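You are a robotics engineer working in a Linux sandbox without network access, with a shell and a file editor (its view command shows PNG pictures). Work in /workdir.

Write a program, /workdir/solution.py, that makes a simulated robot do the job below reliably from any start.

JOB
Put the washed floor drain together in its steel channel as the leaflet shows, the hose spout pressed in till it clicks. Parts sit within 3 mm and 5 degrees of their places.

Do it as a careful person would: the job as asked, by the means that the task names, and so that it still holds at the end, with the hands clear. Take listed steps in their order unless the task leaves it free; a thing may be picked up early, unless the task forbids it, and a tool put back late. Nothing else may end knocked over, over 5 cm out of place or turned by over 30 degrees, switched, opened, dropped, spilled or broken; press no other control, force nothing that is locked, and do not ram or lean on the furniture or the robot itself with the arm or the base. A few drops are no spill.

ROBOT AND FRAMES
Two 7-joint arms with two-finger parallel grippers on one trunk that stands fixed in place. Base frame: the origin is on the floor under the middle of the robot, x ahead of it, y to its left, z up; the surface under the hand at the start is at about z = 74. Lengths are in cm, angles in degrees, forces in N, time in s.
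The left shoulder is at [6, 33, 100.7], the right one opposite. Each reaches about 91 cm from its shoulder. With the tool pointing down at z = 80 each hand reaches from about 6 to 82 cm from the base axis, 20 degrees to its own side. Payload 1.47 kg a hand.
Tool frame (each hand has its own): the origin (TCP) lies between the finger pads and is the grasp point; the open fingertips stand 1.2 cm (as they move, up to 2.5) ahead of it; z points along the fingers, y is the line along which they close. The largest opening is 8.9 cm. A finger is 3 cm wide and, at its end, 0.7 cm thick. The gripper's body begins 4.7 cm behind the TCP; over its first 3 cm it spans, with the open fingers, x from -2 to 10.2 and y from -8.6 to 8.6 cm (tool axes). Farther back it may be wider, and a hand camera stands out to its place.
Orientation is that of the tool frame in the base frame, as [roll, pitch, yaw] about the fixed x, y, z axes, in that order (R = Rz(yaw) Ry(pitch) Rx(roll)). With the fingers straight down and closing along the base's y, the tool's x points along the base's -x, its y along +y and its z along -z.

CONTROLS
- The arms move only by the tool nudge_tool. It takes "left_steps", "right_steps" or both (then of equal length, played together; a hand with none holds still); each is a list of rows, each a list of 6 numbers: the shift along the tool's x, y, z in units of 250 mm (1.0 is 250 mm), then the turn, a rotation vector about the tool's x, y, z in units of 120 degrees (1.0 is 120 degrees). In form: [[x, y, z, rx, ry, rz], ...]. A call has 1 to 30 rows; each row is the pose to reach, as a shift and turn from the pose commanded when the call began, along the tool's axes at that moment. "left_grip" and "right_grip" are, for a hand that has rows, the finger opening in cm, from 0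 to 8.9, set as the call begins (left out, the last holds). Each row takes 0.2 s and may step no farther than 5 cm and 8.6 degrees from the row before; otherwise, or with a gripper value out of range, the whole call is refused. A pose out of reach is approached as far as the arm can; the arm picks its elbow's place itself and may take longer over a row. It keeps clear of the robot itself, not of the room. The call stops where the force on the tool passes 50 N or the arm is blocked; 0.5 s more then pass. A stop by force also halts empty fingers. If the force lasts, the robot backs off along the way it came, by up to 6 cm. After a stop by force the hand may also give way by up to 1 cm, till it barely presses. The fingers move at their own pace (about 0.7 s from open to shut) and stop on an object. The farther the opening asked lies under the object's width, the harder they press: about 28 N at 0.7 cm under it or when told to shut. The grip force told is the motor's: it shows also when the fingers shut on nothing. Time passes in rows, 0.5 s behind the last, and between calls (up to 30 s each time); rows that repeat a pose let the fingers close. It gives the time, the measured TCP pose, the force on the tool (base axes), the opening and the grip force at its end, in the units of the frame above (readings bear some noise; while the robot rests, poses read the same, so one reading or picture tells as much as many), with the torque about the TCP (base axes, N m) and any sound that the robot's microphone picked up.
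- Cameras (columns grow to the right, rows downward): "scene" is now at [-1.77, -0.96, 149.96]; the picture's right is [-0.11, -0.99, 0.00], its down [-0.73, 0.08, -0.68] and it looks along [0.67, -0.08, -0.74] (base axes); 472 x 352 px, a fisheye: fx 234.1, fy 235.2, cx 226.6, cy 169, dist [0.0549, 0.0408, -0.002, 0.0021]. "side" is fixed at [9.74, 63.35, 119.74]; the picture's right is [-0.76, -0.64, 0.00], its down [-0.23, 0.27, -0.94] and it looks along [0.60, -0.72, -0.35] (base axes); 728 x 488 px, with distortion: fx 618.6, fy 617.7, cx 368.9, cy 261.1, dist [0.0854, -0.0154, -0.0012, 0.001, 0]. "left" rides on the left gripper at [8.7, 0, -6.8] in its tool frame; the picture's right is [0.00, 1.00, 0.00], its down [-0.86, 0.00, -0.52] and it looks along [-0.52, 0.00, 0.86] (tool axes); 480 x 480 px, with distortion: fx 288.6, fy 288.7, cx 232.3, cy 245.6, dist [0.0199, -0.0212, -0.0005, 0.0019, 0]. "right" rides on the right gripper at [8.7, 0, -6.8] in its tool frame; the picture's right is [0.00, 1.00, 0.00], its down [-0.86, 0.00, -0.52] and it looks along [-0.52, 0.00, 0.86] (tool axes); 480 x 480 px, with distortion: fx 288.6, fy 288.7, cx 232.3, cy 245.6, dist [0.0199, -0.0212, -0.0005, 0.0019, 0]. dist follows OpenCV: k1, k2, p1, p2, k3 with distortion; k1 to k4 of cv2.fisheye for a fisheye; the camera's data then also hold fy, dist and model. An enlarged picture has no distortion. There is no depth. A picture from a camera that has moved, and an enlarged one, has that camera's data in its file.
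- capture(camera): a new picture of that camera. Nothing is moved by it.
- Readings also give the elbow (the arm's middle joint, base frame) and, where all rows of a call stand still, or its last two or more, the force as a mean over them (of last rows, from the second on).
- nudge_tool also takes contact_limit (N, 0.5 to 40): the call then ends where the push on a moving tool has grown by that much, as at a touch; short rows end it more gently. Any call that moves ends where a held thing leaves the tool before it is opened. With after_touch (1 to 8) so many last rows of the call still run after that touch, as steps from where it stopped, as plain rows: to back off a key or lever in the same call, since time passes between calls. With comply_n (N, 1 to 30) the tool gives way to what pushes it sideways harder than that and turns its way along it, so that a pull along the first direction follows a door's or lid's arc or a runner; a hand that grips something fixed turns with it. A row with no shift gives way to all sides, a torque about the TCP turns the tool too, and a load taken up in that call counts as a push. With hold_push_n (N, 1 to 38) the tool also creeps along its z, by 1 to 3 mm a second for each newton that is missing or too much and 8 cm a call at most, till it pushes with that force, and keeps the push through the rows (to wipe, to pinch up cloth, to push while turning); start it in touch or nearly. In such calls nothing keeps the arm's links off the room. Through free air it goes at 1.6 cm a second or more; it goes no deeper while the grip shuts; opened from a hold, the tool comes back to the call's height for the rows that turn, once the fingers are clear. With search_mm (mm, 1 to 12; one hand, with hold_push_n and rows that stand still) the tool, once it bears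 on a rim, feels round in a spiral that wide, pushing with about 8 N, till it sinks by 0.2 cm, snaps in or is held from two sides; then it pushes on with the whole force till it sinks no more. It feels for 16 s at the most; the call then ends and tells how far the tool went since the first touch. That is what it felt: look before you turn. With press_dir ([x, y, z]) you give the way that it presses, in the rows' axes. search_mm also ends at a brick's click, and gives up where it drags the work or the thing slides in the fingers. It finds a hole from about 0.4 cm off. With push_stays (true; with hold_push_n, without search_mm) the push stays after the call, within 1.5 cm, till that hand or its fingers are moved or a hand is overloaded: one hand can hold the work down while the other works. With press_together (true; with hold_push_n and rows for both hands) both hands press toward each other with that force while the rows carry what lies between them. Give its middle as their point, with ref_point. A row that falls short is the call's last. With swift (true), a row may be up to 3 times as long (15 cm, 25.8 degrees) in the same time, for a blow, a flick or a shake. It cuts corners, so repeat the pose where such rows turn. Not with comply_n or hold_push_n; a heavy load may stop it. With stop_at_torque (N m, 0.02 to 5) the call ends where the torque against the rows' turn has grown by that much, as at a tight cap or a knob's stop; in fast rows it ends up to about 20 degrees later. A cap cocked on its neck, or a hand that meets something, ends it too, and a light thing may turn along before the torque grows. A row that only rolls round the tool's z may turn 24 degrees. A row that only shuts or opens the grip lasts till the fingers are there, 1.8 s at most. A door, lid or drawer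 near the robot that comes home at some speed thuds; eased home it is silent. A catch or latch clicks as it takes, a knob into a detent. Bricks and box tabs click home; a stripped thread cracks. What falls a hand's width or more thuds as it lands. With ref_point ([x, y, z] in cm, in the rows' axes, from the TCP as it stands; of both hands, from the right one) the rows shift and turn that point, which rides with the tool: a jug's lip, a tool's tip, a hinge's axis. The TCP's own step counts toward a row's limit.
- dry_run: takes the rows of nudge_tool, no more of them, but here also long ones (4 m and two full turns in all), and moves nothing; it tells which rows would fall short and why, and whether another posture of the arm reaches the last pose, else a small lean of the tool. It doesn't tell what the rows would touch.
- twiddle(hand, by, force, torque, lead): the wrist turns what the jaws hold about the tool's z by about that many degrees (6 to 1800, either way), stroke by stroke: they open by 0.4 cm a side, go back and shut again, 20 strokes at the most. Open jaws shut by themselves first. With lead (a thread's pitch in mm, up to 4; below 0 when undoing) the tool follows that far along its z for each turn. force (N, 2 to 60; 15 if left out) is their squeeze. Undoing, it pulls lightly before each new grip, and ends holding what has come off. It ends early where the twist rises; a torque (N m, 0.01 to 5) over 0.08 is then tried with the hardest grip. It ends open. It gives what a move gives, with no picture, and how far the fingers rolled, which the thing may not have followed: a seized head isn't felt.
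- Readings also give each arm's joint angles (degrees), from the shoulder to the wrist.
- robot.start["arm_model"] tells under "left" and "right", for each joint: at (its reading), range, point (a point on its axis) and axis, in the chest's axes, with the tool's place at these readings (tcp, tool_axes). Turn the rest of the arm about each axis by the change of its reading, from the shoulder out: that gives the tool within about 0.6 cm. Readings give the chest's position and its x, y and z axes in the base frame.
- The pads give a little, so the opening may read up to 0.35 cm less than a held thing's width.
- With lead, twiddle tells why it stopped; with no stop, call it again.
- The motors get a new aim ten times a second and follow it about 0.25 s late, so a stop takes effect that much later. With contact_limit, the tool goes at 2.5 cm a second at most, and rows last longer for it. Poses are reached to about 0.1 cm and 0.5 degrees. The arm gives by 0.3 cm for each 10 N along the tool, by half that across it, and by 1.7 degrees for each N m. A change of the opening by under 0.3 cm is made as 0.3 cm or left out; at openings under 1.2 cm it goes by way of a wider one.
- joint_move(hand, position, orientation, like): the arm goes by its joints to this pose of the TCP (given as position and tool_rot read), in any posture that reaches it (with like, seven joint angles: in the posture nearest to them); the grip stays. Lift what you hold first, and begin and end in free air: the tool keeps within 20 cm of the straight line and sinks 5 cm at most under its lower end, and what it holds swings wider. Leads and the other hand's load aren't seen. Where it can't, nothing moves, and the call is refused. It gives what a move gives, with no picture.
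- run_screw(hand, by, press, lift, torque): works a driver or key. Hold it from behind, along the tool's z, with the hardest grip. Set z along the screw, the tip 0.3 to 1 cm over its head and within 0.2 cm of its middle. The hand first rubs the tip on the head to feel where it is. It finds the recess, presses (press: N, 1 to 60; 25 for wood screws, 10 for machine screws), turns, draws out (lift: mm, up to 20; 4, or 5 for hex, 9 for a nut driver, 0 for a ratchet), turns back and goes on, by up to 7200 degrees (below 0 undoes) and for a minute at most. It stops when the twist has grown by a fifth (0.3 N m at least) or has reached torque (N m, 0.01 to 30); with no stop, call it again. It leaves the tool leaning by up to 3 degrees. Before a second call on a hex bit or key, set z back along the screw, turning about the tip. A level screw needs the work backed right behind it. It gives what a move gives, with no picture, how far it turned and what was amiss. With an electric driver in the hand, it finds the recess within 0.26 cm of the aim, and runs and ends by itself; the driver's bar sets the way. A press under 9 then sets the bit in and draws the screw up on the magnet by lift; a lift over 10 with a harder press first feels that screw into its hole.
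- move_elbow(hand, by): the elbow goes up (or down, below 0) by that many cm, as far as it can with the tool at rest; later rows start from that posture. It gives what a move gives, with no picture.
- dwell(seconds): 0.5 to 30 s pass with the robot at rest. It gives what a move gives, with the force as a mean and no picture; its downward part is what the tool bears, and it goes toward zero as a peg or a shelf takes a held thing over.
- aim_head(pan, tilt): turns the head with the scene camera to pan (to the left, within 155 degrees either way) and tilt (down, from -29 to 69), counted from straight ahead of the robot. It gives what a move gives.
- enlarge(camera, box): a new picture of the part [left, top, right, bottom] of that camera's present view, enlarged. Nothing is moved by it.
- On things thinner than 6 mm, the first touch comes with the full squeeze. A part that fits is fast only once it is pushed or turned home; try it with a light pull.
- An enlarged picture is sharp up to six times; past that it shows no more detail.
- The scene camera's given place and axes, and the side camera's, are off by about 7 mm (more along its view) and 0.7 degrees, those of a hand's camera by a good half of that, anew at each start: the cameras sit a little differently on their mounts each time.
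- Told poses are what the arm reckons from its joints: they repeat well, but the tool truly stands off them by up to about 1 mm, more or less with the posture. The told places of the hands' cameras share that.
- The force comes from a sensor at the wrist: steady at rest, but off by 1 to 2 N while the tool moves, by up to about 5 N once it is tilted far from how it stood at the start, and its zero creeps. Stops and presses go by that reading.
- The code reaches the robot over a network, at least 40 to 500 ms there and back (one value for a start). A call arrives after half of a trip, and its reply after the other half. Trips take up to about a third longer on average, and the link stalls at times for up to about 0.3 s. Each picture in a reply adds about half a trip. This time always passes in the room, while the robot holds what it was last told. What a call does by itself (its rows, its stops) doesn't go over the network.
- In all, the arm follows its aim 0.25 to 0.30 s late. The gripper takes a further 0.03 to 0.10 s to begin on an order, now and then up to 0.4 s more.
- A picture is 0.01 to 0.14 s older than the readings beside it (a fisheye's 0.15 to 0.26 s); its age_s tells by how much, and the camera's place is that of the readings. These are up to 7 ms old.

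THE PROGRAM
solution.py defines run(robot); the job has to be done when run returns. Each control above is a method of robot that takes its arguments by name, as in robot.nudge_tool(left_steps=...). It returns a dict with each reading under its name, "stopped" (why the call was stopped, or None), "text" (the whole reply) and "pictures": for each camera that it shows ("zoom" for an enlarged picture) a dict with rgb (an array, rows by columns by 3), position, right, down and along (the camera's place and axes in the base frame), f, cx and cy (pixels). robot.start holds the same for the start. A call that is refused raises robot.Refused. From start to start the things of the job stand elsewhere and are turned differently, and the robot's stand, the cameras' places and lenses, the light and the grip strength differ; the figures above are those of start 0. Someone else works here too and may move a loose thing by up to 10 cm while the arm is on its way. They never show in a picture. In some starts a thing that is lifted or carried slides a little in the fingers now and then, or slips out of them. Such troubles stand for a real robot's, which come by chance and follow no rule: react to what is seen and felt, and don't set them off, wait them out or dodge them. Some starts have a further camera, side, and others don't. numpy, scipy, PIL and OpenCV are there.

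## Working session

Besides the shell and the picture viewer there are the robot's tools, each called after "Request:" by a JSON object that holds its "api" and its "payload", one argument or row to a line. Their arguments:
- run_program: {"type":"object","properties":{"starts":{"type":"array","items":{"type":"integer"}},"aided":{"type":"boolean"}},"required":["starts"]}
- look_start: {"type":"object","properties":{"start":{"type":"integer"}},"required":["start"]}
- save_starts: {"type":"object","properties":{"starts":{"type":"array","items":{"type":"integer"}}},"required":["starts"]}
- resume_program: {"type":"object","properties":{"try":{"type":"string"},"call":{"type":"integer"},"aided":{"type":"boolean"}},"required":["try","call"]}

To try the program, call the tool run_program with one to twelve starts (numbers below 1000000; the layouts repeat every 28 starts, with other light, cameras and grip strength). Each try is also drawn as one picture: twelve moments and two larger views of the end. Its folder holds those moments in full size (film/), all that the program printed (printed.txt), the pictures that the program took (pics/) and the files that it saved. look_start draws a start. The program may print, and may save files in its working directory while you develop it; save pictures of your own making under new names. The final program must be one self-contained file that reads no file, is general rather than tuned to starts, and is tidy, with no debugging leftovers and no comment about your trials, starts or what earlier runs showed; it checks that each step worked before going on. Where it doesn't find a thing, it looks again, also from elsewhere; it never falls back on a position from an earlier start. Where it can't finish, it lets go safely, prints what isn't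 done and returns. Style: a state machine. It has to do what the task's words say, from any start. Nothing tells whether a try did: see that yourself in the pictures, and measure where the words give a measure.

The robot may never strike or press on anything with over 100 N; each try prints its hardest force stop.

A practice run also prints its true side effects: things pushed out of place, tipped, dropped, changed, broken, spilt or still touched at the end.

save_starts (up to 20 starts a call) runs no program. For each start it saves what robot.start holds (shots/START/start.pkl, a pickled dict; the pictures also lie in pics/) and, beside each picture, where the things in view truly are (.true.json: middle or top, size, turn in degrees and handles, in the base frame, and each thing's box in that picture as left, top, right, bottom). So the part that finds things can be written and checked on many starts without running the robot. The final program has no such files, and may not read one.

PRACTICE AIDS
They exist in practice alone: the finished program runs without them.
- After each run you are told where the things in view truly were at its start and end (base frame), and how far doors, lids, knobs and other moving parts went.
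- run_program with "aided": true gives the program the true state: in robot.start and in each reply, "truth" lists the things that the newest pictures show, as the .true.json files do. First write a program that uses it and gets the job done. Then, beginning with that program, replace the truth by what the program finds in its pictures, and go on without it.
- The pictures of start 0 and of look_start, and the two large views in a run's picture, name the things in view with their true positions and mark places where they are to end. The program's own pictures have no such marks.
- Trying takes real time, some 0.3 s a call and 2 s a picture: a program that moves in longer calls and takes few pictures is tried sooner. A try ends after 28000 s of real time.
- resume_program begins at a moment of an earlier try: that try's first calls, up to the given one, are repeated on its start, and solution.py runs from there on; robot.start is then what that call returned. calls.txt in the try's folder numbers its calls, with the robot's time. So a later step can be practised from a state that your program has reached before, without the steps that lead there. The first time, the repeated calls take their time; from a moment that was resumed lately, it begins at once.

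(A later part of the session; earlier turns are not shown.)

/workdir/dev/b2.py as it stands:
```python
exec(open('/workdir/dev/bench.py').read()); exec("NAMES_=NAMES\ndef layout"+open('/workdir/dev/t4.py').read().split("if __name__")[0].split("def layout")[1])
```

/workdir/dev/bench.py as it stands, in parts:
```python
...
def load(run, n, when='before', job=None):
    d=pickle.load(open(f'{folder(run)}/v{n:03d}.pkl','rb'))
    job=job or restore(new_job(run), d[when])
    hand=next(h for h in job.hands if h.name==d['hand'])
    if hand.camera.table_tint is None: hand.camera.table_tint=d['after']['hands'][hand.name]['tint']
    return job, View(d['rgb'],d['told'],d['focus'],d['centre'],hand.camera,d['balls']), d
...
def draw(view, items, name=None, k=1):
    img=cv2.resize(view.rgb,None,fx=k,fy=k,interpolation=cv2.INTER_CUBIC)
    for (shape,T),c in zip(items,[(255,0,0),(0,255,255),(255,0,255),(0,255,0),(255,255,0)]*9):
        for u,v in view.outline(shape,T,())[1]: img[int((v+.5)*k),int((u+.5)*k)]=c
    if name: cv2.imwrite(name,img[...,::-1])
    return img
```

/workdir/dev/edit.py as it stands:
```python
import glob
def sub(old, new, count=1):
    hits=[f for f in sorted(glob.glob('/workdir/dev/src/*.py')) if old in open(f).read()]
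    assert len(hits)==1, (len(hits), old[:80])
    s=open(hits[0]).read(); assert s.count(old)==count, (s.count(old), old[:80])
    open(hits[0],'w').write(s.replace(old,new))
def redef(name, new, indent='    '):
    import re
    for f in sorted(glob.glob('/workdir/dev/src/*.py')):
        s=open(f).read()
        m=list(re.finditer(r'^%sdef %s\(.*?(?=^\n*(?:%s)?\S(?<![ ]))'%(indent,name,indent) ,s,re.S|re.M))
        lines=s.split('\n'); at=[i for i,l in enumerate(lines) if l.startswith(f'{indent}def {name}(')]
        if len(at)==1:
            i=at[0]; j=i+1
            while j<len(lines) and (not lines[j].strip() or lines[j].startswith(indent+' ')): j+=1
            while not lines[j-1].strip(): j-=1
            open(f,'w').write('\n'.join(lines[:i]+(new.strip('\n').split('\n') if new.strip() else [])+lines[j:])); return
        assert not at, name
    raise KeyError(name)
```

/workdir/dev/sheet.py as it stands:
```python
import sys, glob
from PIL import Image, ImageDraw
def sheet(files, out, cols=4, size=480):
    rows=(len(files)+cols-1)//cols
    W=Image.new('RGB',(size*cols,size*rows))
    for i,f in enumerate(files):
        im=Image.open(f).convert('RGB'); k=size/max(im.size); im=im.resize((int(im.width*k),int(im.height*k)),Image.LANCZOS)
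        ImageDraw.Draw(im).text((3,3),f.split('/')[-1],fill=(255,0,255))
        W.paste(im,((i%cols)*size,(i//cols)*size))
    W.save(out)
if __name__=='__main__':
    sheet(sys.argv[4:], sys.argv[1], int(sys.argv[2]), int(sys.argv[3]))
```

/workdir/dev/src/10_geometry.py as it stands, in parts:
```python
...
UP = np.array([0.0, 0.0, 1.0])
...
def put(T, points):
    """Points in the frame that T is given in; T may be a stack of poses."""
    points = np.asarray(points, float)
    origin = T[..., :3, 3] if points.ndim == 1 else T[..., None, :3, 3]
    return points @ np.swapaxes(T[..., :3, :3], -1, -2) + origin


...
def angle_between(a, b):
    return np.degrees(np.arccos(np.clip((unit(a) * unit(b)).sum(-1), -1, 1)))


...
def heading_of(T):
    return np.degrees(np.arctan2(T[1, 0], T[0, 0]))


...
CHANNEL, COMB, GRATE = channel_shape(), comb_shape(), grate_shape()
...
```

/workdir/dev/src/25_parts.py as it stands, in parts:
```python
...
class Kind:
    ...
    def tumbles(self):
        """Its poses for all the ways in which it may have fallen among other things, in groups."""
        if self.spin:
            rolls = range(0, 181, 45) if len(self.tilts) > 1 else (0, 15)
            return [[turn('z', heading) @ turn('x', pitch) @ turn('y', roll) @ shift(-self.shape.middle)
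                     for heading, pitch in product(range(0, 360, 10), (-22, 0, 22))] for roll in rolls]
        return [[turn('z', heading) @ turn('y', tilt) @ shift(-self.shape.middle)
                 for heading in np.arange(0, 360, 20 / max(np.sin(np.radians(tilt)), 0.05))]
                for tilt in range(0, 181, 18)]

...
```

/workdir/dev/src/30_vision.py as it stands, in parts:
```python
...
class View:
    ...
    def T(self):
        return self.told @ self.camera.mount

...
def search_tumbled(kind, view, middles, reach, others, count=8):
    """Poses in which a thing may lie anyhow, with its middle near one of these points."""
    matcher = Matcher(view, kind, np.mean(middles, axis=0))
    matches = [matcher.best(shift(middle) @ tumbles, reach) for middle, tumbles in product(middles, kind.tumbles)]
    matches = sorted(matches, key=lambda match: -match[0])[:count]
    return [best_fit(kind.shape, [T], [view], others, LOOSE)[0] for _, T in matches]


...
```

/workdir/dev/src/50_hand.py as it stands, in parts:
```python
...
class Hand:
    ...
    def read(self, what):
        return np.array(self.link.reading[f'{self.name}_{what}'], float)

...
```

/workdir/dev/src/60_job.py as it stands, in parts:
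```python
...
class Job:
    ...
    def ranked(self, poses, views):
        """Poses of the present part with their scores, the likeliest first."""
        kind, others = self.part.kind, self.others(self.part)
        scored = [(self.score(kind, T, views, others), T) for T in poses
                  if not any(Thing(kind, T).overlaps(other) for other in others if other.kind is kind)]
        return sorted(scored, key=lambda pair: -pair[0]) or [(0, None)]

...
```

Request:
{"api": "run_program", "payload": {
  "starts": [31,33,34,35,36,39,40,41,56,57,58,60],
  "aided": true
}}

```text
start 31: the program ran to its end; ended at 923 s after 443 calls; force stops 0; side effects: none; picture: runs/029_start31/film.png
truly, at the start (base frame, cm): drain channel middle [53.8, 5.3, 79.3], turned -82.0 degrees; drain seal middle [73.5, 2.0, 75.2], turned -59.0 degrees; odour trap middle [51.1, 33.8, 76.7], turned -82.0 degrees; dip tube middle [73.9, 40.6, 76.4], turned -90.0 degrees; hair basket middle [71.0, 30.5, 75.4], turned 67.0 degrees; hair comb middle [58.0, -27.4, 75.1], turned -21.0 degrees; hair comb middle [43.4, -36.7, 75.1], turned -167.0 degrees; drain grate middle [76.8, -36.8, 75.0], turned -82.0 degrees; hose spout middle [63.6, -43.2, 75.8], turned 95.0 degrees
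truly, at the end (base frame, cm): drain channel middle [53.8, 5.3, 79.3], turned -82.0 degrees; drain seal middle [53.9, 5.3, 78.9], turned -8.0 degrees; odour trap middle [53.8, 5.3, 78.4], turned -81.0 degrees; dip tube middle [53.9, 5.3, 79.4], turned -86.0 degrees; hair basket middle [53.9, 5.3, 82.5], turned 1.0 degrees; hair comb middle [55.0, -3.4, 82.6], turned -82.0 degrees; hair comb middle [52.7, 14.1, 82.6], turned -82.0 degrees; drain grate middle [53.9, 5.3, 85.0], turned -82.0 degrees; hose spout middle [53.9, 5.3, 87.7], turned -53.0 degrees
The seal sits within 0.8 mm and 0.3 degrees of its place.
The odour trap sits within 0.2 mm and 0.4 degrees of its place.
The dip tube sits within 0.2 mm and 0.2 degrees of its place.
The hair basket sits within 1.2 mm and 0.2 degrees of its place.
The hair comb sits within 0.1 mm and 0.9 degrees of its place.
The hair comb sits within 0.9 mm and 0.4 degrees of its place.
The grate sits within 0.4 mm and 0.5 degrees of its place.
The hose spout sits within 0.5 mm and 0.0 degrees of its place.
The drain is put together.
real 1210 s, calls 443, pictures 136

start 33: the program ran to its end; ended at 1041 s after 419 calls; force stops 0; side effects: none; picture: runs/029_start33/film.png
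truly, at the start (base frame, cm): drain channel middle [49.5, 11.2, 79.3], turned -67.0 degrees; drain seal middle [69.1, 0.6, 75.2], turned -27.0 degrees; odour trap middle [69.7, 16.6, 76.7], turned -130.0 degrees; dip tube middle [65.8, 40.2, 76.4], turned 77.0 degrees; hair basket middle [75.6, 30.1, 75.4], turned -147.0 degrees; hair comb middle [66.1, -15.2, 75.1], turned 59.0 degrees; hair comb middle [76.2, -37.5, 75.1], turned 24.0 degrees; drain grate middle [88.1, -31.0, 75.0], turned 94.0 degrees; hose spout middle [41.0, -33.3, 75.8], turned -178.0 degrees
truly, at the end (base frame, cm): drain channel middle [49.5, 11.2, 79.3], turned -67.0 degrees; drain seal middle [49.6, 11.2, 78.9], turned -32.0 degrees; odour trap middle [49.6, 11.2, 78.3], turned -131.0 degrees; dip tube middle [49.6, 11.1, 79.4], turned 81.0 degrees; hair basket middle [49.6, 11.1, 82.4], turned 144.0 degrees; hair comb middle [53.0, 3.1, 82.6], turned 113.0 degrees; hair comb middle [46.1, 19.4, 82.6], turned 113.0 degrees; drain grate middle [49.6, 11.2, 85.0], turned 113.0 degrees; hose spout middle [49.6, 11.2, 87.7], turned -82.0 degrees
The seal sits within 0.7 mm and 0.2 degrees of its place.
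The odour trap sits within 0.8 mm and 0.3 degrees of its place.
The dip tube sits within 1.3 mm and 0.1 degrees of its place.
The hair basket sits within 0.9 mm and 0.4 degrees of its place.
The hair comb sits within 0.4 mm and 1.1 degrees of its place.
The hair comb sits within 0.9 mm and 0.9 degrees of its place.
The grate sits within 0.8 mm and 0.2 degrees of its place.
The hose spout sits within 0.4 mm and 0.2 degrees of its place.
The drain is put together.
real 1267 s, calls 419, pictures 131

start 34: the program ran to its end; ended at 938 s after 473 calls; force stops 0; side effects: none; picture: runs/029_start34/film.png
truly, at the start (base frame, cm): drain channel middle [49.1, 11.7, 79.3], turned -5.0 degrees; drain seal middle [46.7, 26.8, 75.2], turned -129.0 degrees; odour trap middle [74.8, 47.7, 76.7], turned 14.0 degrees; dip tube middle [47.7, 42.3, 76.4], turned 74.0 degrees; hair basket middle [74.8, 16.4, 75.4], turned 48.0 degrees; hair comb middle [45.3, -6.4, 75.1], turned 140.0 degrees; hair comb middle [72.8, 0.5, 75.1], turned -176.0 degrees; drain grate middle [77.5, -16.4, 75.0], turned 9.0 degrees; hose spout middle [63.3, -29.5, 75.8], turned 126.0 degrees
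truly, at the end (base frame, cm): drain channel middle [49.1, 11.7, 79.3], turned -5.0 degrees; drain seal middle [49.1, 11.8, 78.9], turned -129.0 degrees; odour trap middle [49.1, 11.8, 78.3], turned 56.0 degrees; dip tube middle [49.1, 11.7, 79.4], turned 65.0 degrees; hair basket middle [49.1, 11.7, 82.4], turned 82.0 degrees; hair comb middle [40.3, 12.5, 82.6], turned 175.0 degrees; hair comb middle [57.8, 11.0, 82.6], turned 175.0 degrees; drain grate middle [49.1, 11.8, 85.0], turned -5.0 degrees; hose spout middle [49.1, 11.8, 87.7], turned -154.0 degrees
The seal sits within 0.7 mm and 0.4 degrees of its place.
The odour trap sits within 0.3 mm and 0.4 degrees of its place.
The dip tube sits within 0.5 mm and 0.2 degrees of its place.
PICK: the hair basket is not where it was
The hair basket sits within 0.7 mm and 0.3 degrees of its place.
PICK: the hair comb has slipped out of the fingers
The hair comb sits within 0.6 mm and 0.8 degrees of its place.
The hair comb sits within 1.0 mm and 1.0 degrees of its place.
The grate sits within 1.0 mm and 0.3 degrees of its place.
HAND_OVER: the hose spout has slipped out of the fingers
The hose spout sits within 0.4 mm and 0.1 degrees of its place.
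The drain is put together.
real 1286 s, calls 473, pictures 150

start 35: the program ran to its end; ended at 1476 s after 637 calls; force stops 0; side effects: none; picture: runs/029_start35/film.png
truly, at the start (base frame, cm): drain channel middle [61.7, 3.9, 79.3], turned -91.0 degrees; drain seal middle [48.9, 9.5, 75.2], turned 105.0 degrees; odour trap middle [73.1, 30.1, 76.7], turned -139.0 degrees; dip tube middle [64.1, 45.8, 76.4], turned 146.0 degrees; hair basket middle [74.3, 20.8, 75.4], turned 82.0 degrees; hair comb middle [53.3, -17.1, 75.1], turned 94.0 degrees; hair comb middle [45.3, -4.6, 75.1], turned -164.0 degrees; drain grate middle [82.9, -29.4, 75.0], turned -86.0 degrees; hose spout middle [56.3, -26.9, 75.8], turned 108.0 degrees
truly, at the end (base frame, cm): drain channel middle [61.7, 3.8, 79.3], turned -91.0 degrees; drain seal middle [61.7, 3.9, 78.9], turned 79.0 degrees; odour trap middle [61.7, 3.8, 78.4], turned -144.0 degrees; dip tube middle [61.8, 3.8, 79.4], turned 145.0 degrees; hair basket middle [61.8, 3.8, 82.5], turned -28.0 degrees; hair comb middle [61.6, -5.0, 82.6], turned 89.0 degrees; hair comb middle [61.9, 12.6, 82.6], turned -91.0 degrees; drain grate middle [61.7, 3.8, 85.0], turned -91.0 degrees; hose spout middle [61.7, 3.8, 87.7], turned -77.0 degrees
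PICK: the seal has slipped out of the fingers
The seal sits within 0.5 mm and 1.3 degrees of its place.
The odour trap sits within 0.7 mm and 0.8 degrees of its place.
The dip tube sits within 1.0 mm and 0.9 degrees of its place.
PICK: the hair basket is not where it was
INSPECT: the hair basket does not show in the fingers
INSPECT: the hair basket does not show in the fingers
INSPECT: the hair basket does not show in the fingers
The hair basket sits within 1.7 mm and 0.2 degrees of its place.
The hair comb sits within 0.6 mm and 0.3 degrees of its place.
The hair comb sits within 0.7 mm and 0.4 degrees of its place.
The grate sits within 1.6 mm and 0.8 degrees of its place.
The hose spout sits within 0.4 mm and 0.0 degrees of its place.
The drain is put together.
real 1708 s, calls 637, pictures 178

start 36: the program ran to its end; ended at 1262 s after 512 calls; force stops 0; side effects: none; picture: runs/029_start36/film.png
truly, at the start (base frame, cm): drain channel middle [64.3, -6.5, 79.3], turned -153.0 degrees; drain seal middle [57.7, 12.1, 75.2], turned 127.0 degrees; odour trap middle [62.7, 24.1, 76.7], turned 22.0 degrees; dip tube middle [47.8, 28.4, 76.4], turned 96.0 degrees; hair basket middle [75.0, 14.3, 75.4], turned 2.0 degrees; hair comb middle [64.5, -31.4, 75.1], turned 6.0 degrees; hair comb middle [44.4, -30.7, 75.1], turned -75.0 degrees; drain grate middle [84.2, -37.3, 75.0], turned -143.0 degrees; hose spout middle [48.2, -24.5, 75.8], turned -98.0 degrees
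truly, at the end (base frame, cm): drain channel middle [64.3, -6.5, 79.3], turned -153.0 degrees; drain seal middle [64.4, -6.4, 78.9], turned -142.0 degrees; odour trap middle [64.4, -6.5, 78.3], turned -40.0 degrees; dip tube middle [64.4, -6.5, 79.4], turned 94.0 degrees; hair basket middle [64.4, -6.5, 82.4], turned 28.0 degrees; hair comb middle [72.1, -2.4, 82.6], turned 27.0 degrees; hair comb middle [56.5, -10.5, 82.6], turned -153.0 degrees; drain grate middle [64.4, -6.5, 85.0], turned -153.0 degrees; hose spout middle [64.4, -6.5, 87.7], turned 53.0 degrees
The seal sits within 0.4 mm and 0.3 degrees of its place.
The odour trap sits within 0.6 mm and 0.9 degrees of its place.
The dip tube sits within 0.7 mm and 0.0 degrees of its place.
The hair basket sits within 0.9 mm and 0.7 degrees of its place.
The hair comb sits within 0.8 mm and 0.7 degrees of its place.
The hair comb sits within 0.6 mm and 1.1 degrees of its place.
The grate sits within 1.3 mm and 0.2 degrees of its place.
The hose spout sits within 0.1 mm and 0.1 degrees of its place.
The drain is put together.
real 1486 s, calls 512, pictures 143

start 39: the program ran to its end; ended at 894 s after 424 calls; force stops 0; side effects: none; picture: runs/029_start39/film.png
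truly, at the start (base frame, cm): drain channel middle [58.6, 3.0, 79.3], turned -88.0 degrees; drain seal middle [52.9, 27.5, 75.2], turned 63.0 degrees; odour trap middle [61.8, 36.6, 76.7], turned 26.0 degrees; dip tube middle [73.5, 19.4, 76.4], turned 157.0 degrees; hair basket middle [76.9, -0.2, 75.4], turned 18.0 degrees; hair comb middle [45.0, -0.1, 75.1], turned -24.0 degrees; hair comb middle [52.2, -21.9, 75.1], turned 143.0 degrees; drain grate middle [80.1, -31.0, 75.0], turned -77.0 degrees; hose spout middle [58.8, -43.5, 75.8], turned -60.0 degrees
truly, at the end (base frame, cm): drain channel middle [58.7, 3.0, 79.3], turned -88.0 degrees; drain seal middle [58.7, 3.0, 78.9], turned 58.0 degrees; odour trap middle [58.7, 3.0, 78.3], turned 24.0 degrees; dip tube middle [58.7, 3.0, 79.4], turned 158.0 degrees; hair basket middle [58.7, 3.0, 82.4], turned -14.0 degrees; hair comb middle [58.4, 11.8, 82.6], turned 92.0 degrees; hair comb middle [59.0, -5.8, 82.6], turned 92.0 degrees; drain grate middle [58.7, 2.9, 85.0], turned -88.0 degrees; hose spout middle [58.7, 2.9, 87.7], turned -72.0 degrees
The seal sits within 0.7 mm and 0.1 degrees of its place.
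The odour trap sits within 0.7 mm and 0.1 degrees of its place.
The dip tube sits within 0.9 mm and 0.1 degrees of its place.
The hair basket sits within 0.3 mm and 0.4 degrees of its place.
The hair comb sits within 0.4 mm and 0.5 degrees of its place.
The hair comb sits within 1.0 mm and 0.7 degrees of its place.
The grate sits within 0.3 mm and 0.4 degrees of its place.
The hose spout sits within 0.4 mm and 0.0 degrees of its place.
The drain is put together.
real 1196 s, calls 424, pictures 129

start 40: the program ran to its end; ended at 931 s after 449 calls; force stops 0; side effects: none; picture: runs/029_start40/film.png
truly, at the start (base frame, cm): drain channel middle [62.5, -4.7, 79.3], turned 152.0 degrees; drain seal middle [57.0, 16.8, 75.2], turned 0.0 degrees; odour trap middle [76.1, 15.1, 76.7], turned 48.0 degrees; dip tube middle [62.9, 34.2, 76.4], turned -172.0 degrees; hair basket middle [66.8, 12.8, 75.4], turned 78.0 degrees; hair comb middle [62.5, -47.2, 75.1], turned 16.0 degrees; hair comb middle [69.3, -24.3, 75.1], turned 21.0 degrees; drain grate middle [86.0, -44.7, 75.0], turned -69.0 degrees; hose spout middle [68.5, -37.6, 75.8], turned -176.0 degrees
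truly, at the end (base frame, cm): drain channel middle [62.5, -4.7, 79.3], turned 152.0 degrees; drain seal middle [62.5, -4.8, 78.9], turned -87.0 degrees; odour trap middle [62.5, -4.7, 78.4], turned 89.0 degrees; dip tube middle [62.6, -4.8, 79.4], turned -180.0 degrees; hair basket middle [62.6, -4.8, 82.5], turned 82.0 degrees; hair comb middle [54.8, -0.6, 82.6], turned 152.0 degrees; hair comb middle [70.3, -8.8, 82.6], turned 152.0 degrees; drain grate middle [62.5, -4.8, 85.0], turned -28.0 degrees; hose spout middle [62.5, -4.8, 87.7], turned -89.0 degrees
The seal sits within 0.5 mm and 0.2 degrees of its place.
The odour trap sits within 0.2 mm and 0.6 degrees of its place.
PICK: the dip tube is not where it was
The dip tube sits within 1.0 mm and 0.6 degrees of its place.
The hair basket sits within 1.4 mm and 1.7 degrees of its place.
The hair comb sits within 1.0 mm and 0.7 degrees of its place.
The hair comb sits within 1.5 mm and 1.0 degrees of its place.
The grate sits within 1.2 mm and 0.2 degrees of its place.
The hose spout sits within 0.7 mm and 0.5 degrees of its place.
The drain is put together.
real 1256 s, calls 449, pictures 137

start 41: the program ran to its end; ended at 861 s after 409 calls; force stops 0; side effects: none; picture: runs/029_start41/film.png
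truly, at the start (base frame, cm): drain channel middle [52.7, -2.9, 79.3], turned 142.0 degrees; drain seal middle [79.7, 1.7, 75.2], turned 137.0 degrees; odour trap middle [73.7, 14.3, 76.7], turned -47.0 degrees; dip tube middle [80.8, 29.4, 76.4], turned -48.0 degrees; hair basket middle [62.6, 16.8, 75.4], turned -22.0 degrees; hair comb middle [66.0, -24.0, 75.1], turned 171.0 degrees; hair comb middle [74.8, -39.8, 75.1], turned 176.0 degrees; drain grate middle [88.3, -36.5, 75.0], turned -81.0 degrees; hose spout middle [69.2, -37.1, 75.8], turned -58.0 degrees
truly, at the end (base frame, cm): drain channel middle [52.7, -2.9, 79.3], turned 142.0 degrees; drain seal middle [52.8, -2.9, 78.9], turned 172.0 degrees; odour trap middle [52.8, -2.9, 78.3], turned -13.0 degrees; dip tube middle [52.8, -2.9, 79.4], turned -43.0 degrees; hair basket middle [52.8, -2.9, 82.4], turned 3.0 degrees; hair comb middle [59.6, -8.3, 82.6], turned 142.0 degrees; hair comb middle [45.9, 2.5, 82.6], turned -38.0 degrees; drain grate middle [52.8, -3.0, 85.0], turned 142.0 degrees; hose spout middle [52.8, -3.0, 87.7], turned -68.0 degrees
The seal sits within 0.7 mm and 0.1 degrees of its place.
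The odour trap sits within 0.2 mm and 0.3 degrees of its place.
The dip tube sits within 0.7 mm and 0.0 degrees of its place.
The hair basket sits within 1.1 mm and 0.4 degrees of its place.
The hair comb sits within 0.5 mm and 0.3 degrees of its place.
The hair comb sits within 0.9 mm and 1.0 degrees of its place.
The grate sits within 0.7 mm and 0.1 degrees of its place.
The hose spout sits within 0.3 mm and 0.1 degrees of its place.
The drain is put together.
real 1185 s, calls 409, pictures 131

start 56: the program ran to its end; ended at 816 s after 377 calls; force stops 0; side effects: none; picture: runs/029_start56/film.png
truly, at the start (base frame, cm): drain channel middle [55.0, -0.3, 79.3], turned 141.0 degrees; drain seal middle [75.3, -4.9, 75.2], turned -83.0 degrees; odour trap middle [59.4, 25.2, 76.7], turned -47.0 degrees; dip tube middle [76.5, 21.2, 76.4], turned 9.0 degrees; hair basket middle [66.4, 34.6, 75.4], turned -97.0 degrees; hair comb middle [50.9, -21.4, 75.1], turned -28.0 degrees; hair comb middle [62.8, -26.1, 75.1], turned -4.0 degrees; drain grate middle [89.7, -29.2, 75.0], turned 1.0 degrees; hose spout middle [60.8, -49.0, 75.8], turned 135.0 degrees
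truly, at the end (base frame, cm): drain channel middle [55.0, -0.3, 79.3], turned 141.0 degrees; drain seal middle [55.1, -0.3, 78.9], turned -43.0 degrees; odour trap middle [55.0, -0.3, 78.3], turned -44.0 degrees; dip tube middle [55.1, -0.4, 79.4], turned 2.0 degrees; hair basket middle [55.1, -0.4, 82.4], turned -92.0 degrees; hair comb middle [48.3, 5.3, 82.6], turned -39.0 degrees; hair comb middle [61.8, -5.9, 82.6], turned 141.0 degrees; drain grate middle [74.7, -13.7, 81.6], turned -9.0 degrees; hose spout middle [60.8, -49.0, 75.8], turned 135.0 degrees; floor drain leaflet middle [98.3, 6.3, 87.3], turned -89.0 degrees
The seal sits within 0.7 mm and 0.3 degrees of its place.
The odour trap sits within 0.3 mm and 0.3 degrees of its place.
The dip tube sits within 0.4 mm and 0.4 degrees of its place.
The hair basket sits within 1.0 mm and 0.2 degrees of its place.
The hair comb sits within 0.8 mm and 0.7 degrees of its place.
The hair comb sits within 0.8 mm and 0.4 degrees of its place.
SEAT: the grate has slipped out of the fingers
      ^^^^^^^^^^^^^^^^^^^^^^^^^^^^^^
SystemError: dev abort

real 1105 s, calls 377, pictures 114

start 57: the program ran to its end; ended at 900 s after 437 calls; force stops 0; side effects: none; picture: runs/029_start57/film.png
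truly, at the start (base frame, cm): drain channel middle [51.3, -1.6, 79.3], turned -37.0 degrees; drain seal middle [72.1, 32.5, 75.2], turned 116.0 degrees; odour trap middle [57.5, 29.3, 76.7], turned 149.0 degrees; dip tube middle [75.3, 20.1, 76.4], turned -83.0 degrees; hair basket middle [74.6, 7.1, 75.4], turned -91.0 degrees; hair comb middle [51.8, -40.6, 75.1], turned 136.0 degrees; hair comb middle [47.7, -19.8, 75.1], turned 103.0 degrees; drain grate middle [85.5, -40.4, 75.0], turned 118.0 degrees; hose spout middle [47.6, -31.5, 75.8], turned 9.0 degrees
truly, at the end (base frame, cm): drain channel middle [51.3, -1.6, 79.3], turned -37.0 degrees; drain seal middle [51.3, -1.7, 78.9], turned 160.0 degrees; odour trap middle [51.3, -1.6, 78.3], turned 162.0 degrees; dip tube middle [51.3, -1.7, 79.4], turned -88.0 degrees; hair basket middle [51.3, -1.7, 82.4], turned -169.0 degrees; hair comb middle [44.2, 3.8, 82.6], turned 143.0 degrees; hair comb middle [58.3, -6.9, 82.6], turned 143.0 degrees; drain grate middle [51.3, -1.6, 85.0], turned 143.0 degrees; hose spout middle [51.3, -1.6, 87.7], turned 98.0 degrees
SEAT: the seal has slipped out of the fingers
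The seal sits within 0.7 mm and 0.2 degrees of its place.
The odour trap sits within 0.1 mm and 0.2 degrees of its place.
The dip tube sits within 0.5 mm and 0.3 degrees of its place.
The hair basket sits within 1.0 mm and 0.7 degrees of its place.
The hair comb sits within 0.8 mm and 0.5 degrees of its place.
The hair comb sits within 0.8 mm and 0.6 degrees of its place.
The grate sits within 0.9 mm and 0.3 degrees of its place.
The hose spout sits within 0.3 mm and 0.1 degrees of its place.
The drain is put together.
real 1219 s, calls 437, pictures 136

start 58: the program ran to its end; ended at 809 s after 391 calls; force stops 0; side effects: none; picture: runs/029_start58/film.png
truly, at the start (base frame, cm): drain channel middle [48.6, 14.0, 79.3], turned -1.0 degrees; drain seal middle [71.3, 13.9, 75.2], turned -170.0 degrees; odour trap middle [54.1, 25.8, 76.7], turned -132.0 degrees; dip tube middle [66.3, 41.4, 76.4], turned -8.0 degrees; hair basket middle [69.5, 28.2, 75.4], turned 172.0 degrees; hair comb middle [76.8, 0.0, 75.1], turned -6.0 degrees; hair comb middle [52.1, -2.5, 75.1], turned 91.0 degrees; drain grate middle [89.3, -9.8, 75.0], turned -90.0 degrees; hose spout middle [55.1, -23.9, 75.8], turned -155.0 degrees
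truly, at the end (base frame, cm): drain channel middle [48.6, 14.0, 79.3], turned -1.0 degrees; drain seal middle [48.6, 14.0, 78.9], turned 99.0 degrees; odour trap middle [48.7, 13.9, 78.4], turned -133.0 degrees; dip tube middle [48.7, 13.9, 79.4], turned -6.0 degrees; hair basket middle [48.7, 13.9, 82.5], turned 128.0 degrees; hair comb middle [57.4, 14.0, 82.6], turned 0.0 degrees; hair comb middle [39.8, 14.2, 82.6], turned 179.0 degrees; drain grate middle [48.7, 14.0, 85.0], turned -1.0 degrees; hose spout middle [48.7, 14.0, 87.7], turned -48.0 degrees
The seal sits within 0.6 mm and 0.6 degrees of its place.
The odour trap sits within 1.0 mm and 0.4 degrees of its place.
The dip tube sits within 1.0 mm and 0.5 degrees of its place.
The hair basket sits within 1.4 mm and 0.6 degrees of its place.
The hair comb sits within 0.8 mm and 1.3 degrees of its place.
The hair comb sits within 0.7 mm and 0.7 degrees of its place.
The grate sits within 1.1 mm and 0.4 degrees of its place.
The hose spout sits within 0.5 mm and 0.2 degrees of its place.
The drain is put together.
real 1084 s, calls 391, pictures 122

start 60: the program ran to its end; ended at 1002 s after 483 calls; force stops 0; side effects: none; picture: runs/029_start60/film.png
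truly, at the start (base frame, cm): drain channel middle [51.4, -8.9, 79.3], turned -146.0 degrees; drain seal middle [53.5, 10.8, 75.2], turned -4.0 degrees; odour trap middle [72.5, 8.6, 76.7], turned 5.0 degrees; dip tube middle [65.4, 8.9, 76.4], turned 179.0 degrees; hair basket middle [52.9, 21.6, 75.4], turned 143.0 degrees; hair comb middle [42.3, -26.1, 75.1], turned -80.0 degrees; hair comb middle [78.6, -1.3, 75.1], turned -24.0 degrees; drain grate middle [75.2, -38.5, 75.0], turned -88.0 degrees; hose spout middle [59.6, -29.8, 75.8], turned 115.0 degrees
truly, at the end (base frame, cm): drain channel middle [51.4, -8.9, 79.3], turned -145.0 degrees; drain seal middle [51.4, -8.9, 78.9], turned 13.0 degrees; odour trap middle [51.4, -8.9, 78.3], turned 6.0 degrees; dip tube middle [51.5, -8.9, 79.4], turned 175.0 degrees; hair basket middle [51.4, -8.9, 82.4], turned -148.0 degrees; hair comb middle [44.2, -13.9, 82.6], turned 34.0 degrees; hair comb middle [58.6, -3.9, 82.6], turned 34.0 degrees; drain grate middle [51.4, -8.9, 85.0], turned -145.0 degrees; hose spout middle [51.4, -8.9, 87.7], turned -85.0 degrees
The seal sits within 0.7 mm and 0.3 degrees of its place.
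The odour trap sits within 0.5 mm and 0.3 degrees of its place.
The dip tube sits within 0.7 mm and 0.3 degrees of its place.
The hair basket sits within 0.5 mm and 0.4 degrees of its place.
The hair comb sits within 0.4 mm and 0.5 degrees of its place.
The hair comb sits within 0.6 mm and 0.7 degrees of its place.
PICK: the grate has slipped out of the fingers
The grate sits within 0.8 mm and 0.4 degrees of its place.
The hose spout sits within 0.5 mm and 0.2 degrees of its place.
The drain is put together.
real 1298 s, calls 483, pictures 142
```

```bash
cd /workdir; n=$(grep -n "^SEAT grate" runs/029_start56/log.txt | cut -d: -f1); tail -n +$n runs/029_start56/log.txt | grep -v "^  c" | cut -c1-210
```

```text
SEAT grate real 881 call 316
    v97 0.23 0.24 0.48 J1.10 J1.16 J1.83 0.48  | hannel e[-0.17 -0.19  0.22] tilt 0/0 | grate e[-0.18  0.04  0.25] tilt 0/0
    v98 0.30 0.21 0.48 J0.95 J0.72 J1.88 0.48 0.52  | hannel e[-0.19 -0.14  0.26] tilt 0/0 | grate e[-0.18  0.07  0.25] tilt 0/0
  TROUBLE the grate has slipped out of the fingers
RECOVER grate real 913 call 328
    v99 0.32 0.49 J1.23 J1.63 0.49  | hannel e[-0.19 -0.21  0.24] tilt 0/0
    v100 0.27 0.49 0.49 J1.24 J1.69 J1.69 0.49 0.50  | hannel e[-0.15 -0.13  0.2 ] tilt 0/0
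FIND grate real 931 call 334
SEARCH grate real 931 call 334
    v101 0.23 J0.87  | hannel e[-0.15 -0.13  0.2 ] tilt 0/0
SEARCH grate real 938 call 337
    v102 0.28 0.30 0.32 0.23 0.27 J0.82 J1.30 J1.33 J1.28 J1.26 J1.30 J1.38 J1.09 J0.91  | hannel e[-0.15 -0.13  0.2 ] tilt 0/0 | grate e[-21.62  14.34   4.93] tilt 5/26
FIND grate real 973 call 340
    v103 0.31 0.31 0.32 J1.11 J1.11 J1.14  | hannel e[-0.15 -0.13  0.2 ] tilt 0/0 | grate e[-20.97  14.25   5.15] tilt 4/26
    v104 0.21 0.22 0.24 J1.03 J0.95 J0.96  | hannel e[-0.15 -0.13  0.2 ] tilt 0/0
SEARCH grate real 993 call 345
TAKE_STOCK grate real 993 call 345
    v105   | hannel e[-0.15 -0.13  0.2 ] tilt 0/0 | seal e[-0.25 -0.13  0.16] tilt 0/0 | r trap e[-0.15 -0.13  0.19] tilt 0/0 | p tube e[-0.25 -0.03  0.12] tilt 0/0 | basket e[-0.25 -0.03  0.12] tilt 0/0 | r co
    v106 0.23 0.10 0.17 0.21 0.36 0.19 J0.58 J0.70 J0.78 J0.60 J0.84 J0.99 J1.52 J0.74  | hannel e[-0.15 -0.13  0.2 ] tilt 0/0 | seal e[-0.25 -0.13  0.16] tilt 0/0 | r trap e[-0.15 -0.13  0.19] tilt 0/0 | p tub
    v107   | hannel e[-0.15 -0.13  0.2 ] tilt 0/0 | seal e[-0.25 -0.13  0.16] tilt 0/0 | r trap e[-0.15 -0.13  0.19] tilt 0/0 | p tube e[-0.25 -0.03  0.12] tilt 0/0 | basket e[-0.25 -0.03  0.12] tilt 0/0 | r co
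    v108 0.65 0.27 J0.87 0.35 J0.80  | hannel e[-0.15 -0.13  0.2 ] tilt 0/0 | seal e[-0.25 -0.13  0.16] tilt 0/0 | r trap e[-0.15 -0.13  0.19] tilt 0/0 | p tube e[-0.25 -0.03  0.12] tilt 0/0 | basket e[-0.25 -0
FIND grate real 1041 call 365
SEARCH grate real 1041 call 365
    v109   | hannel e[-0.15 -0.13  0.2 ] tilt 0/0
SEARCH grate real 1047 call 367
    v110 0.27 J1.07  | hannel e[-0.15 -0.13  0.2 ] tilt 0/0
SEARCH grate real 1053 call 369
    v111 0.34 0.29 0.30 0.31 0.22 0.24 J1.42 J1.39 J1.46 J1.42 J1.41 J1.39 J1.30 J1.07  | hannel e[-0.15 -0.13  0.2 ] tilt 0/0 | grate e[-19.25  11.28   4.7 ] tilt 22/26
FIND grate real 1081 call 372
    v112 0.29 0.35 0.27 J1.37 J1.53 J1.35  | hannel e[-0.15 -0.13  0.2 ] tilt 0/0 | grate e[-21.02  14.57   5.19] tilt 1/26
    v113 0.27 0.21 0.22 J1.14 J1.13 J0.97  | hannel e[-0.15 -0.13  0.2 ] tilt 0/0
SEARCH grate real 1105 call 377
```

View /workdir/runs/029_start56/film.png

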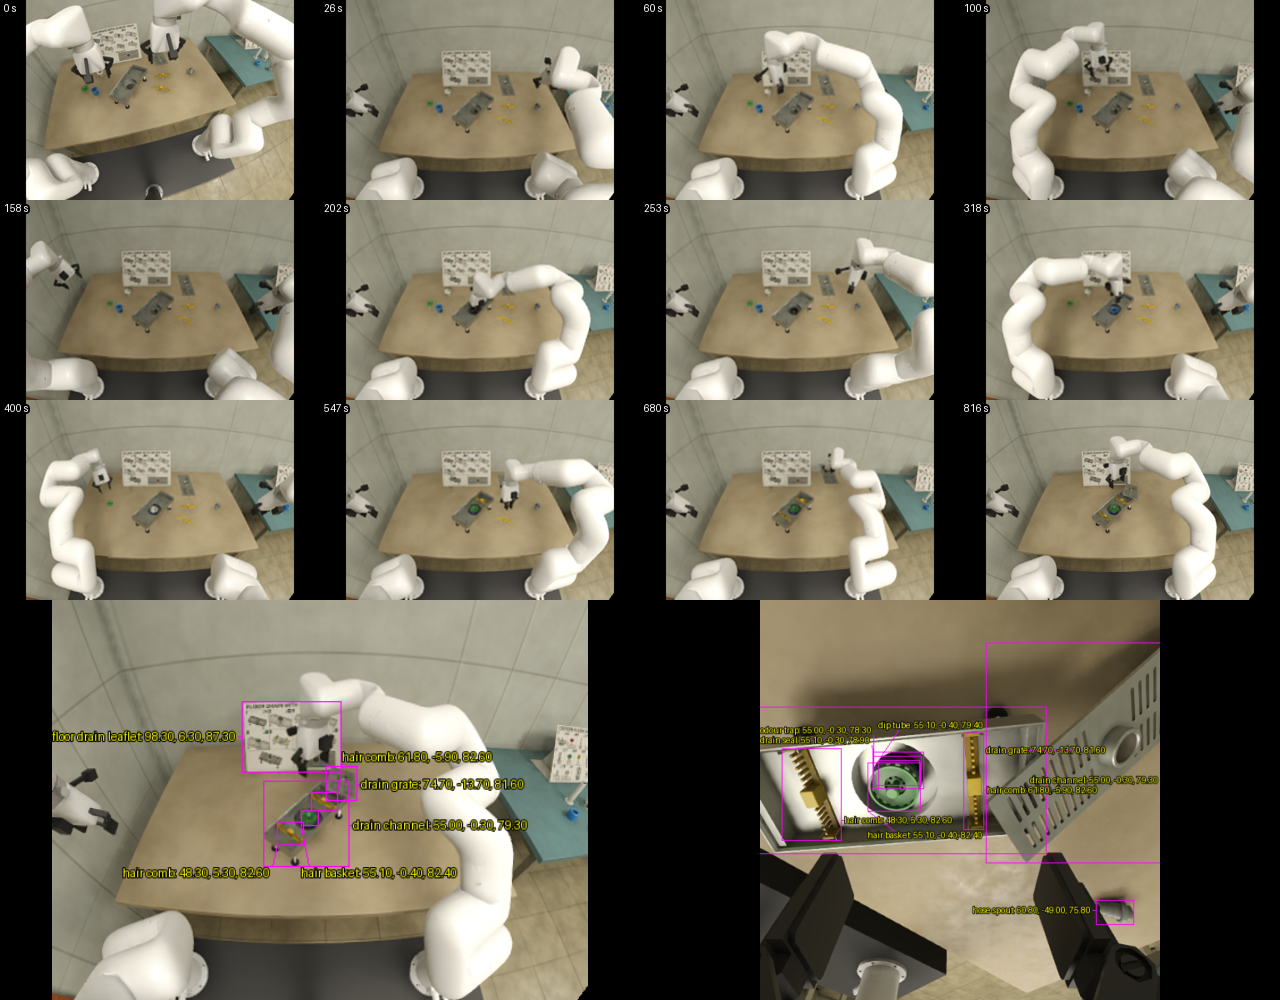

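```bash
cd /workdir; cat dev/bench.py; grep -B6 "TROUBLE the grate" runs/029_start56/log.txt | cut -c1-200; python dev/sheet.py /tmp/s.png 4 320 runs/029_start56/v{099,100,101,102,105,106,109,110}.jpg
```

```text
import glob
for f in sorted(glob.glob('/workdir/dev/src/*.py')): exec(open(f).read())
import pickle, time, sys, json
from types import SimpleNamespace as NS
np.set_printoptions(precision=2,suppress=True,linewidth=170)
NAMES={'floor drain leaflet':'leaflet','drain channel':'channel','drain seal':'seal','drain grate':'grate'}
def folder(run): return glob.glob(f'/workdir/runs/{run}*')[0]
def restore(job, snap):
    for t, (_, t.pose, t.seat, t.done) in zip((job.leaflet, job.channel, *job.parts), snap['things']): pass
    job.table, job.calibrated, job.rounds = snap['table'], snap['calibrated'], 1
    job.part = None if snap['part'] is None else job.parts[snap['part']]
    for h in job.hands:
        d = snap['hands'][h.name]
        h.camera.mount, h.camera.table_tint, h.bias, h.asked = d['mount'], d['tint'], d['bias'], d['asked']
        h.load, h.grip = job.part if d['load'] else None, d['grip'] and Grip(*d['grip'])
        T = d['pose']
        job.link.reading.update({h.name+'_position': T[:3,3]-h.bias, h.name+'_tool_rot': Rotation.from_matrix(T[:3,:3]).as_euler('xyz',degrees=True), h.name+'_joint angles': d['q'], h.name+'_width': d['grip'][1] if d['load'] else d['asked']})
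        if h.name == snap['hand']: job.hand = h
    return job
def new_job(run): return Job(NS(start=pickle.load(open(folder(run)+'/start.pkl','rb'))))
def snap(run, name): return restore(new_job(run), pickle.load(open(glob.glob(f'{folder(run)}/s{name}*.pkl')[0],'rb')))
def load(run, n, when='before', job=None):
    d=pickle.load(open(f'{folder(run)}/v{n:03d}.pkl','rb'))
    job=job or restore(new_job(run), d[when])
    hand=next(h for h in job.hands if h.name==d['hand'])
    if hand.camera.table_tint is None: hand.camera.table_tint=d['after']['hands'][hand.name]['tint']
    return job, View(d['rgb'],d['told'],d['focus'],d['centre'],hand.camera,d['balls']), d
def truth(d, name): return [x for x in d['truth'] or [] if NAMES.get(x['name'],x['name'])==name]
def draw(view, items, name=None, k=1):
    img=cv2.resize(view.rgb,None,fx=k,fy=k,interpolation=cv2.INTER_CUBIC)
    for (shape,T),c in zip(items,[(255,0,0),(0,255,255),(255,0,255),(0,255,0),(255,255,0)]*9):
        for u,v in view.outline(shape,T,())[1]: img[int((v+.5)*k),int((u+.5)*k)]=c
    if name: cv2.imwrite(name,img[...,::-1])
    return img
  c323 nudge l n9 t674 [ 52.65  22.63 110.86] F [-0.7  0.2 -0.2] w 6.23 0.1 q [ 22  -5  -5 101  -9  79 -82] 
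  c324 nudge l n9 t677 [ 42.58  42.11 110.67] F [-0.8  0.3 -0.1] w 6.23 0.0 q [  6 -27 -15 121  -7  77 -55] 
  c325 nudge l n9 t679 [ 30.12  50.05 107.73] F [-0.8  0.1 -0.1] w 6.23 0.2 q [-14 -50 -18 140  -7  75 -27] 
  c326 move_ l n0 t680 [ 30.14  50.14 107.76] F [-0.9  0.4  0. ] w 6.23 0.1 q [-20 -48 -15 140  -3  74 -31] 
  c327 nudge r n10 t684 [ 78.36 -19.35  97.19] F [ 0.3 -0.2 -2.8] w 4.01 26.8 q [ 20  38 -11  72   0  48  20] 
  c328 nudge r n9 t686 [ 72.12 -11.63  95.95] F [0.  0.2 0.2] w 3.0 0.1 q [ 32  33 -15  80  -5  50  40] row 5 (right hand): the held thing left the tool; the commanded pose is now the measured o
  TROUBLE the grate has slipped out of the fingers
```

View /tmp/s.png

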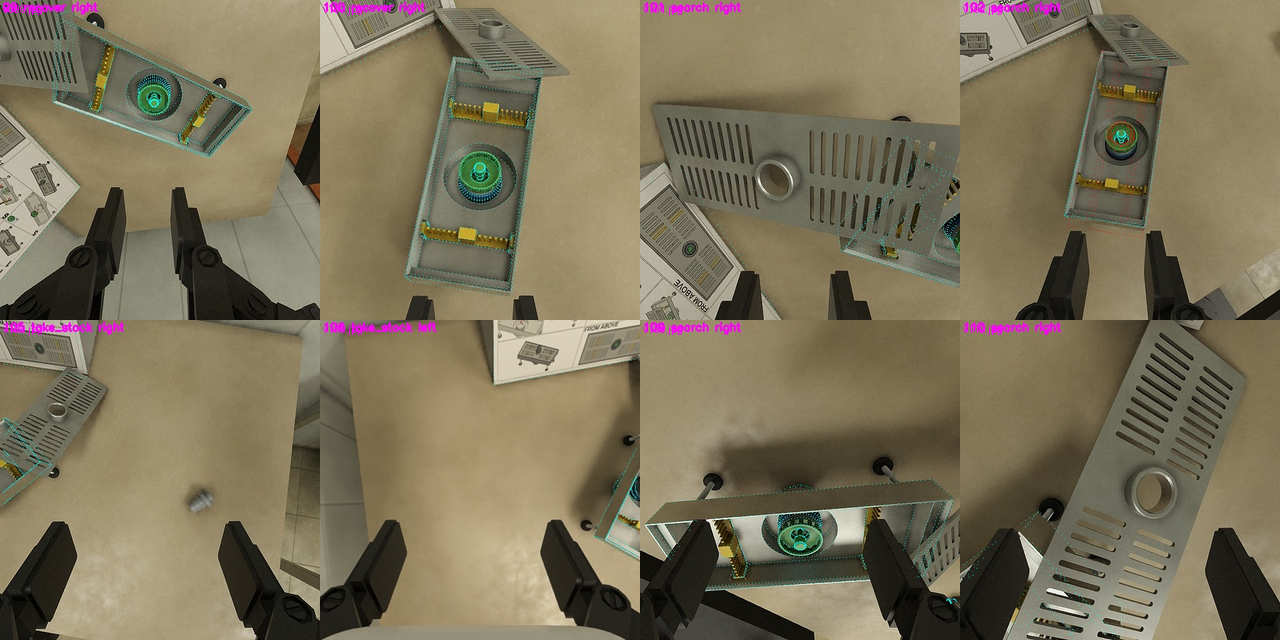

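```bash
cd /workdir; python - <<'E'
exec(open('dev/edit.py').read())
sub("rolls = range(0, 181, 45) if len(self.tilts) > 1 else (0, 15)","rolls = range(0, 181, 45) if len(self.tilts) > 1 else (0, 15, 30, 48)")
E
cat > /tmp/lean.py <<'E'
exec(open('/workdir/dev/bench.py').read())
ims=[]
for n in (101,110,102,100,105,99):
    job,view,d=load('029_start56',n); g=job.part=job.grate; g.pose=None
    if n==101: print('leaflet',job.leaflet.pose)
    others=job.others(g); t0=time.time()
    poses=search_tumbled(g.kind,view,[np.array([72,-11.6,job.table+7])],10,others,6)
    r=job.ranked(poses,[view]); s,T=r[0]
    print(n,'%.0fs'%(time.time()-t0),[round(x[0],2) for x in r],put(T,GRATE.middle),angle_between(T[:3,2],UP),heading_of(T))
    ims.append(cv2.resize(draw(view,[(GRATE,T)]),(400,400)))
cv2.imwrite('/tmp/s.png',np.vstack([np.hstack(ims[:3]),np.hstack(ims[3:])])[...,::-1])
E
python /tmp/lean.py | sed 's/np.float64//g'
```

```text
leaflet [[ 0.45  0.01 -0.89 94.69]
 [-0.    1.    0.01  6.25]
 [ 0.89  0.    0.45 87.37]
 [ 0.    0.    0.    1.  ]]
101 4s [(1.9), (1.66), (1.4), (0.92)] [ 74.51 -13.82  81.84] 25.97883383186782 -9.09490029421721
110 4s [(1.84), (1.76), (1.56), (1.17)] [ 74.5  -13.71  81.34] 23.523775739011917 -9.409684478596521
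102 4s [(1.42), (1.29), (1.25), (0.91)] [ 74.7  -14.17  81.37] 19.112496372956628 1.0684281500001118
100 3s [(1.53), (1.33), (1.15), (1.02)] [ 77.53 -14.16  80.74] 19.117312048141518 1.2952827922721382
105 4s [(2.08), (2.0), (1.8), (1.17)] [ 74.42 -13.54  81.49] 25.626519618652186 -9.395355482067226
99 4s [(1.27), (0.99), (0.93), (0.72)] [66.5   1.64 78.44] 61.558164517211274 41.193189036669416
```

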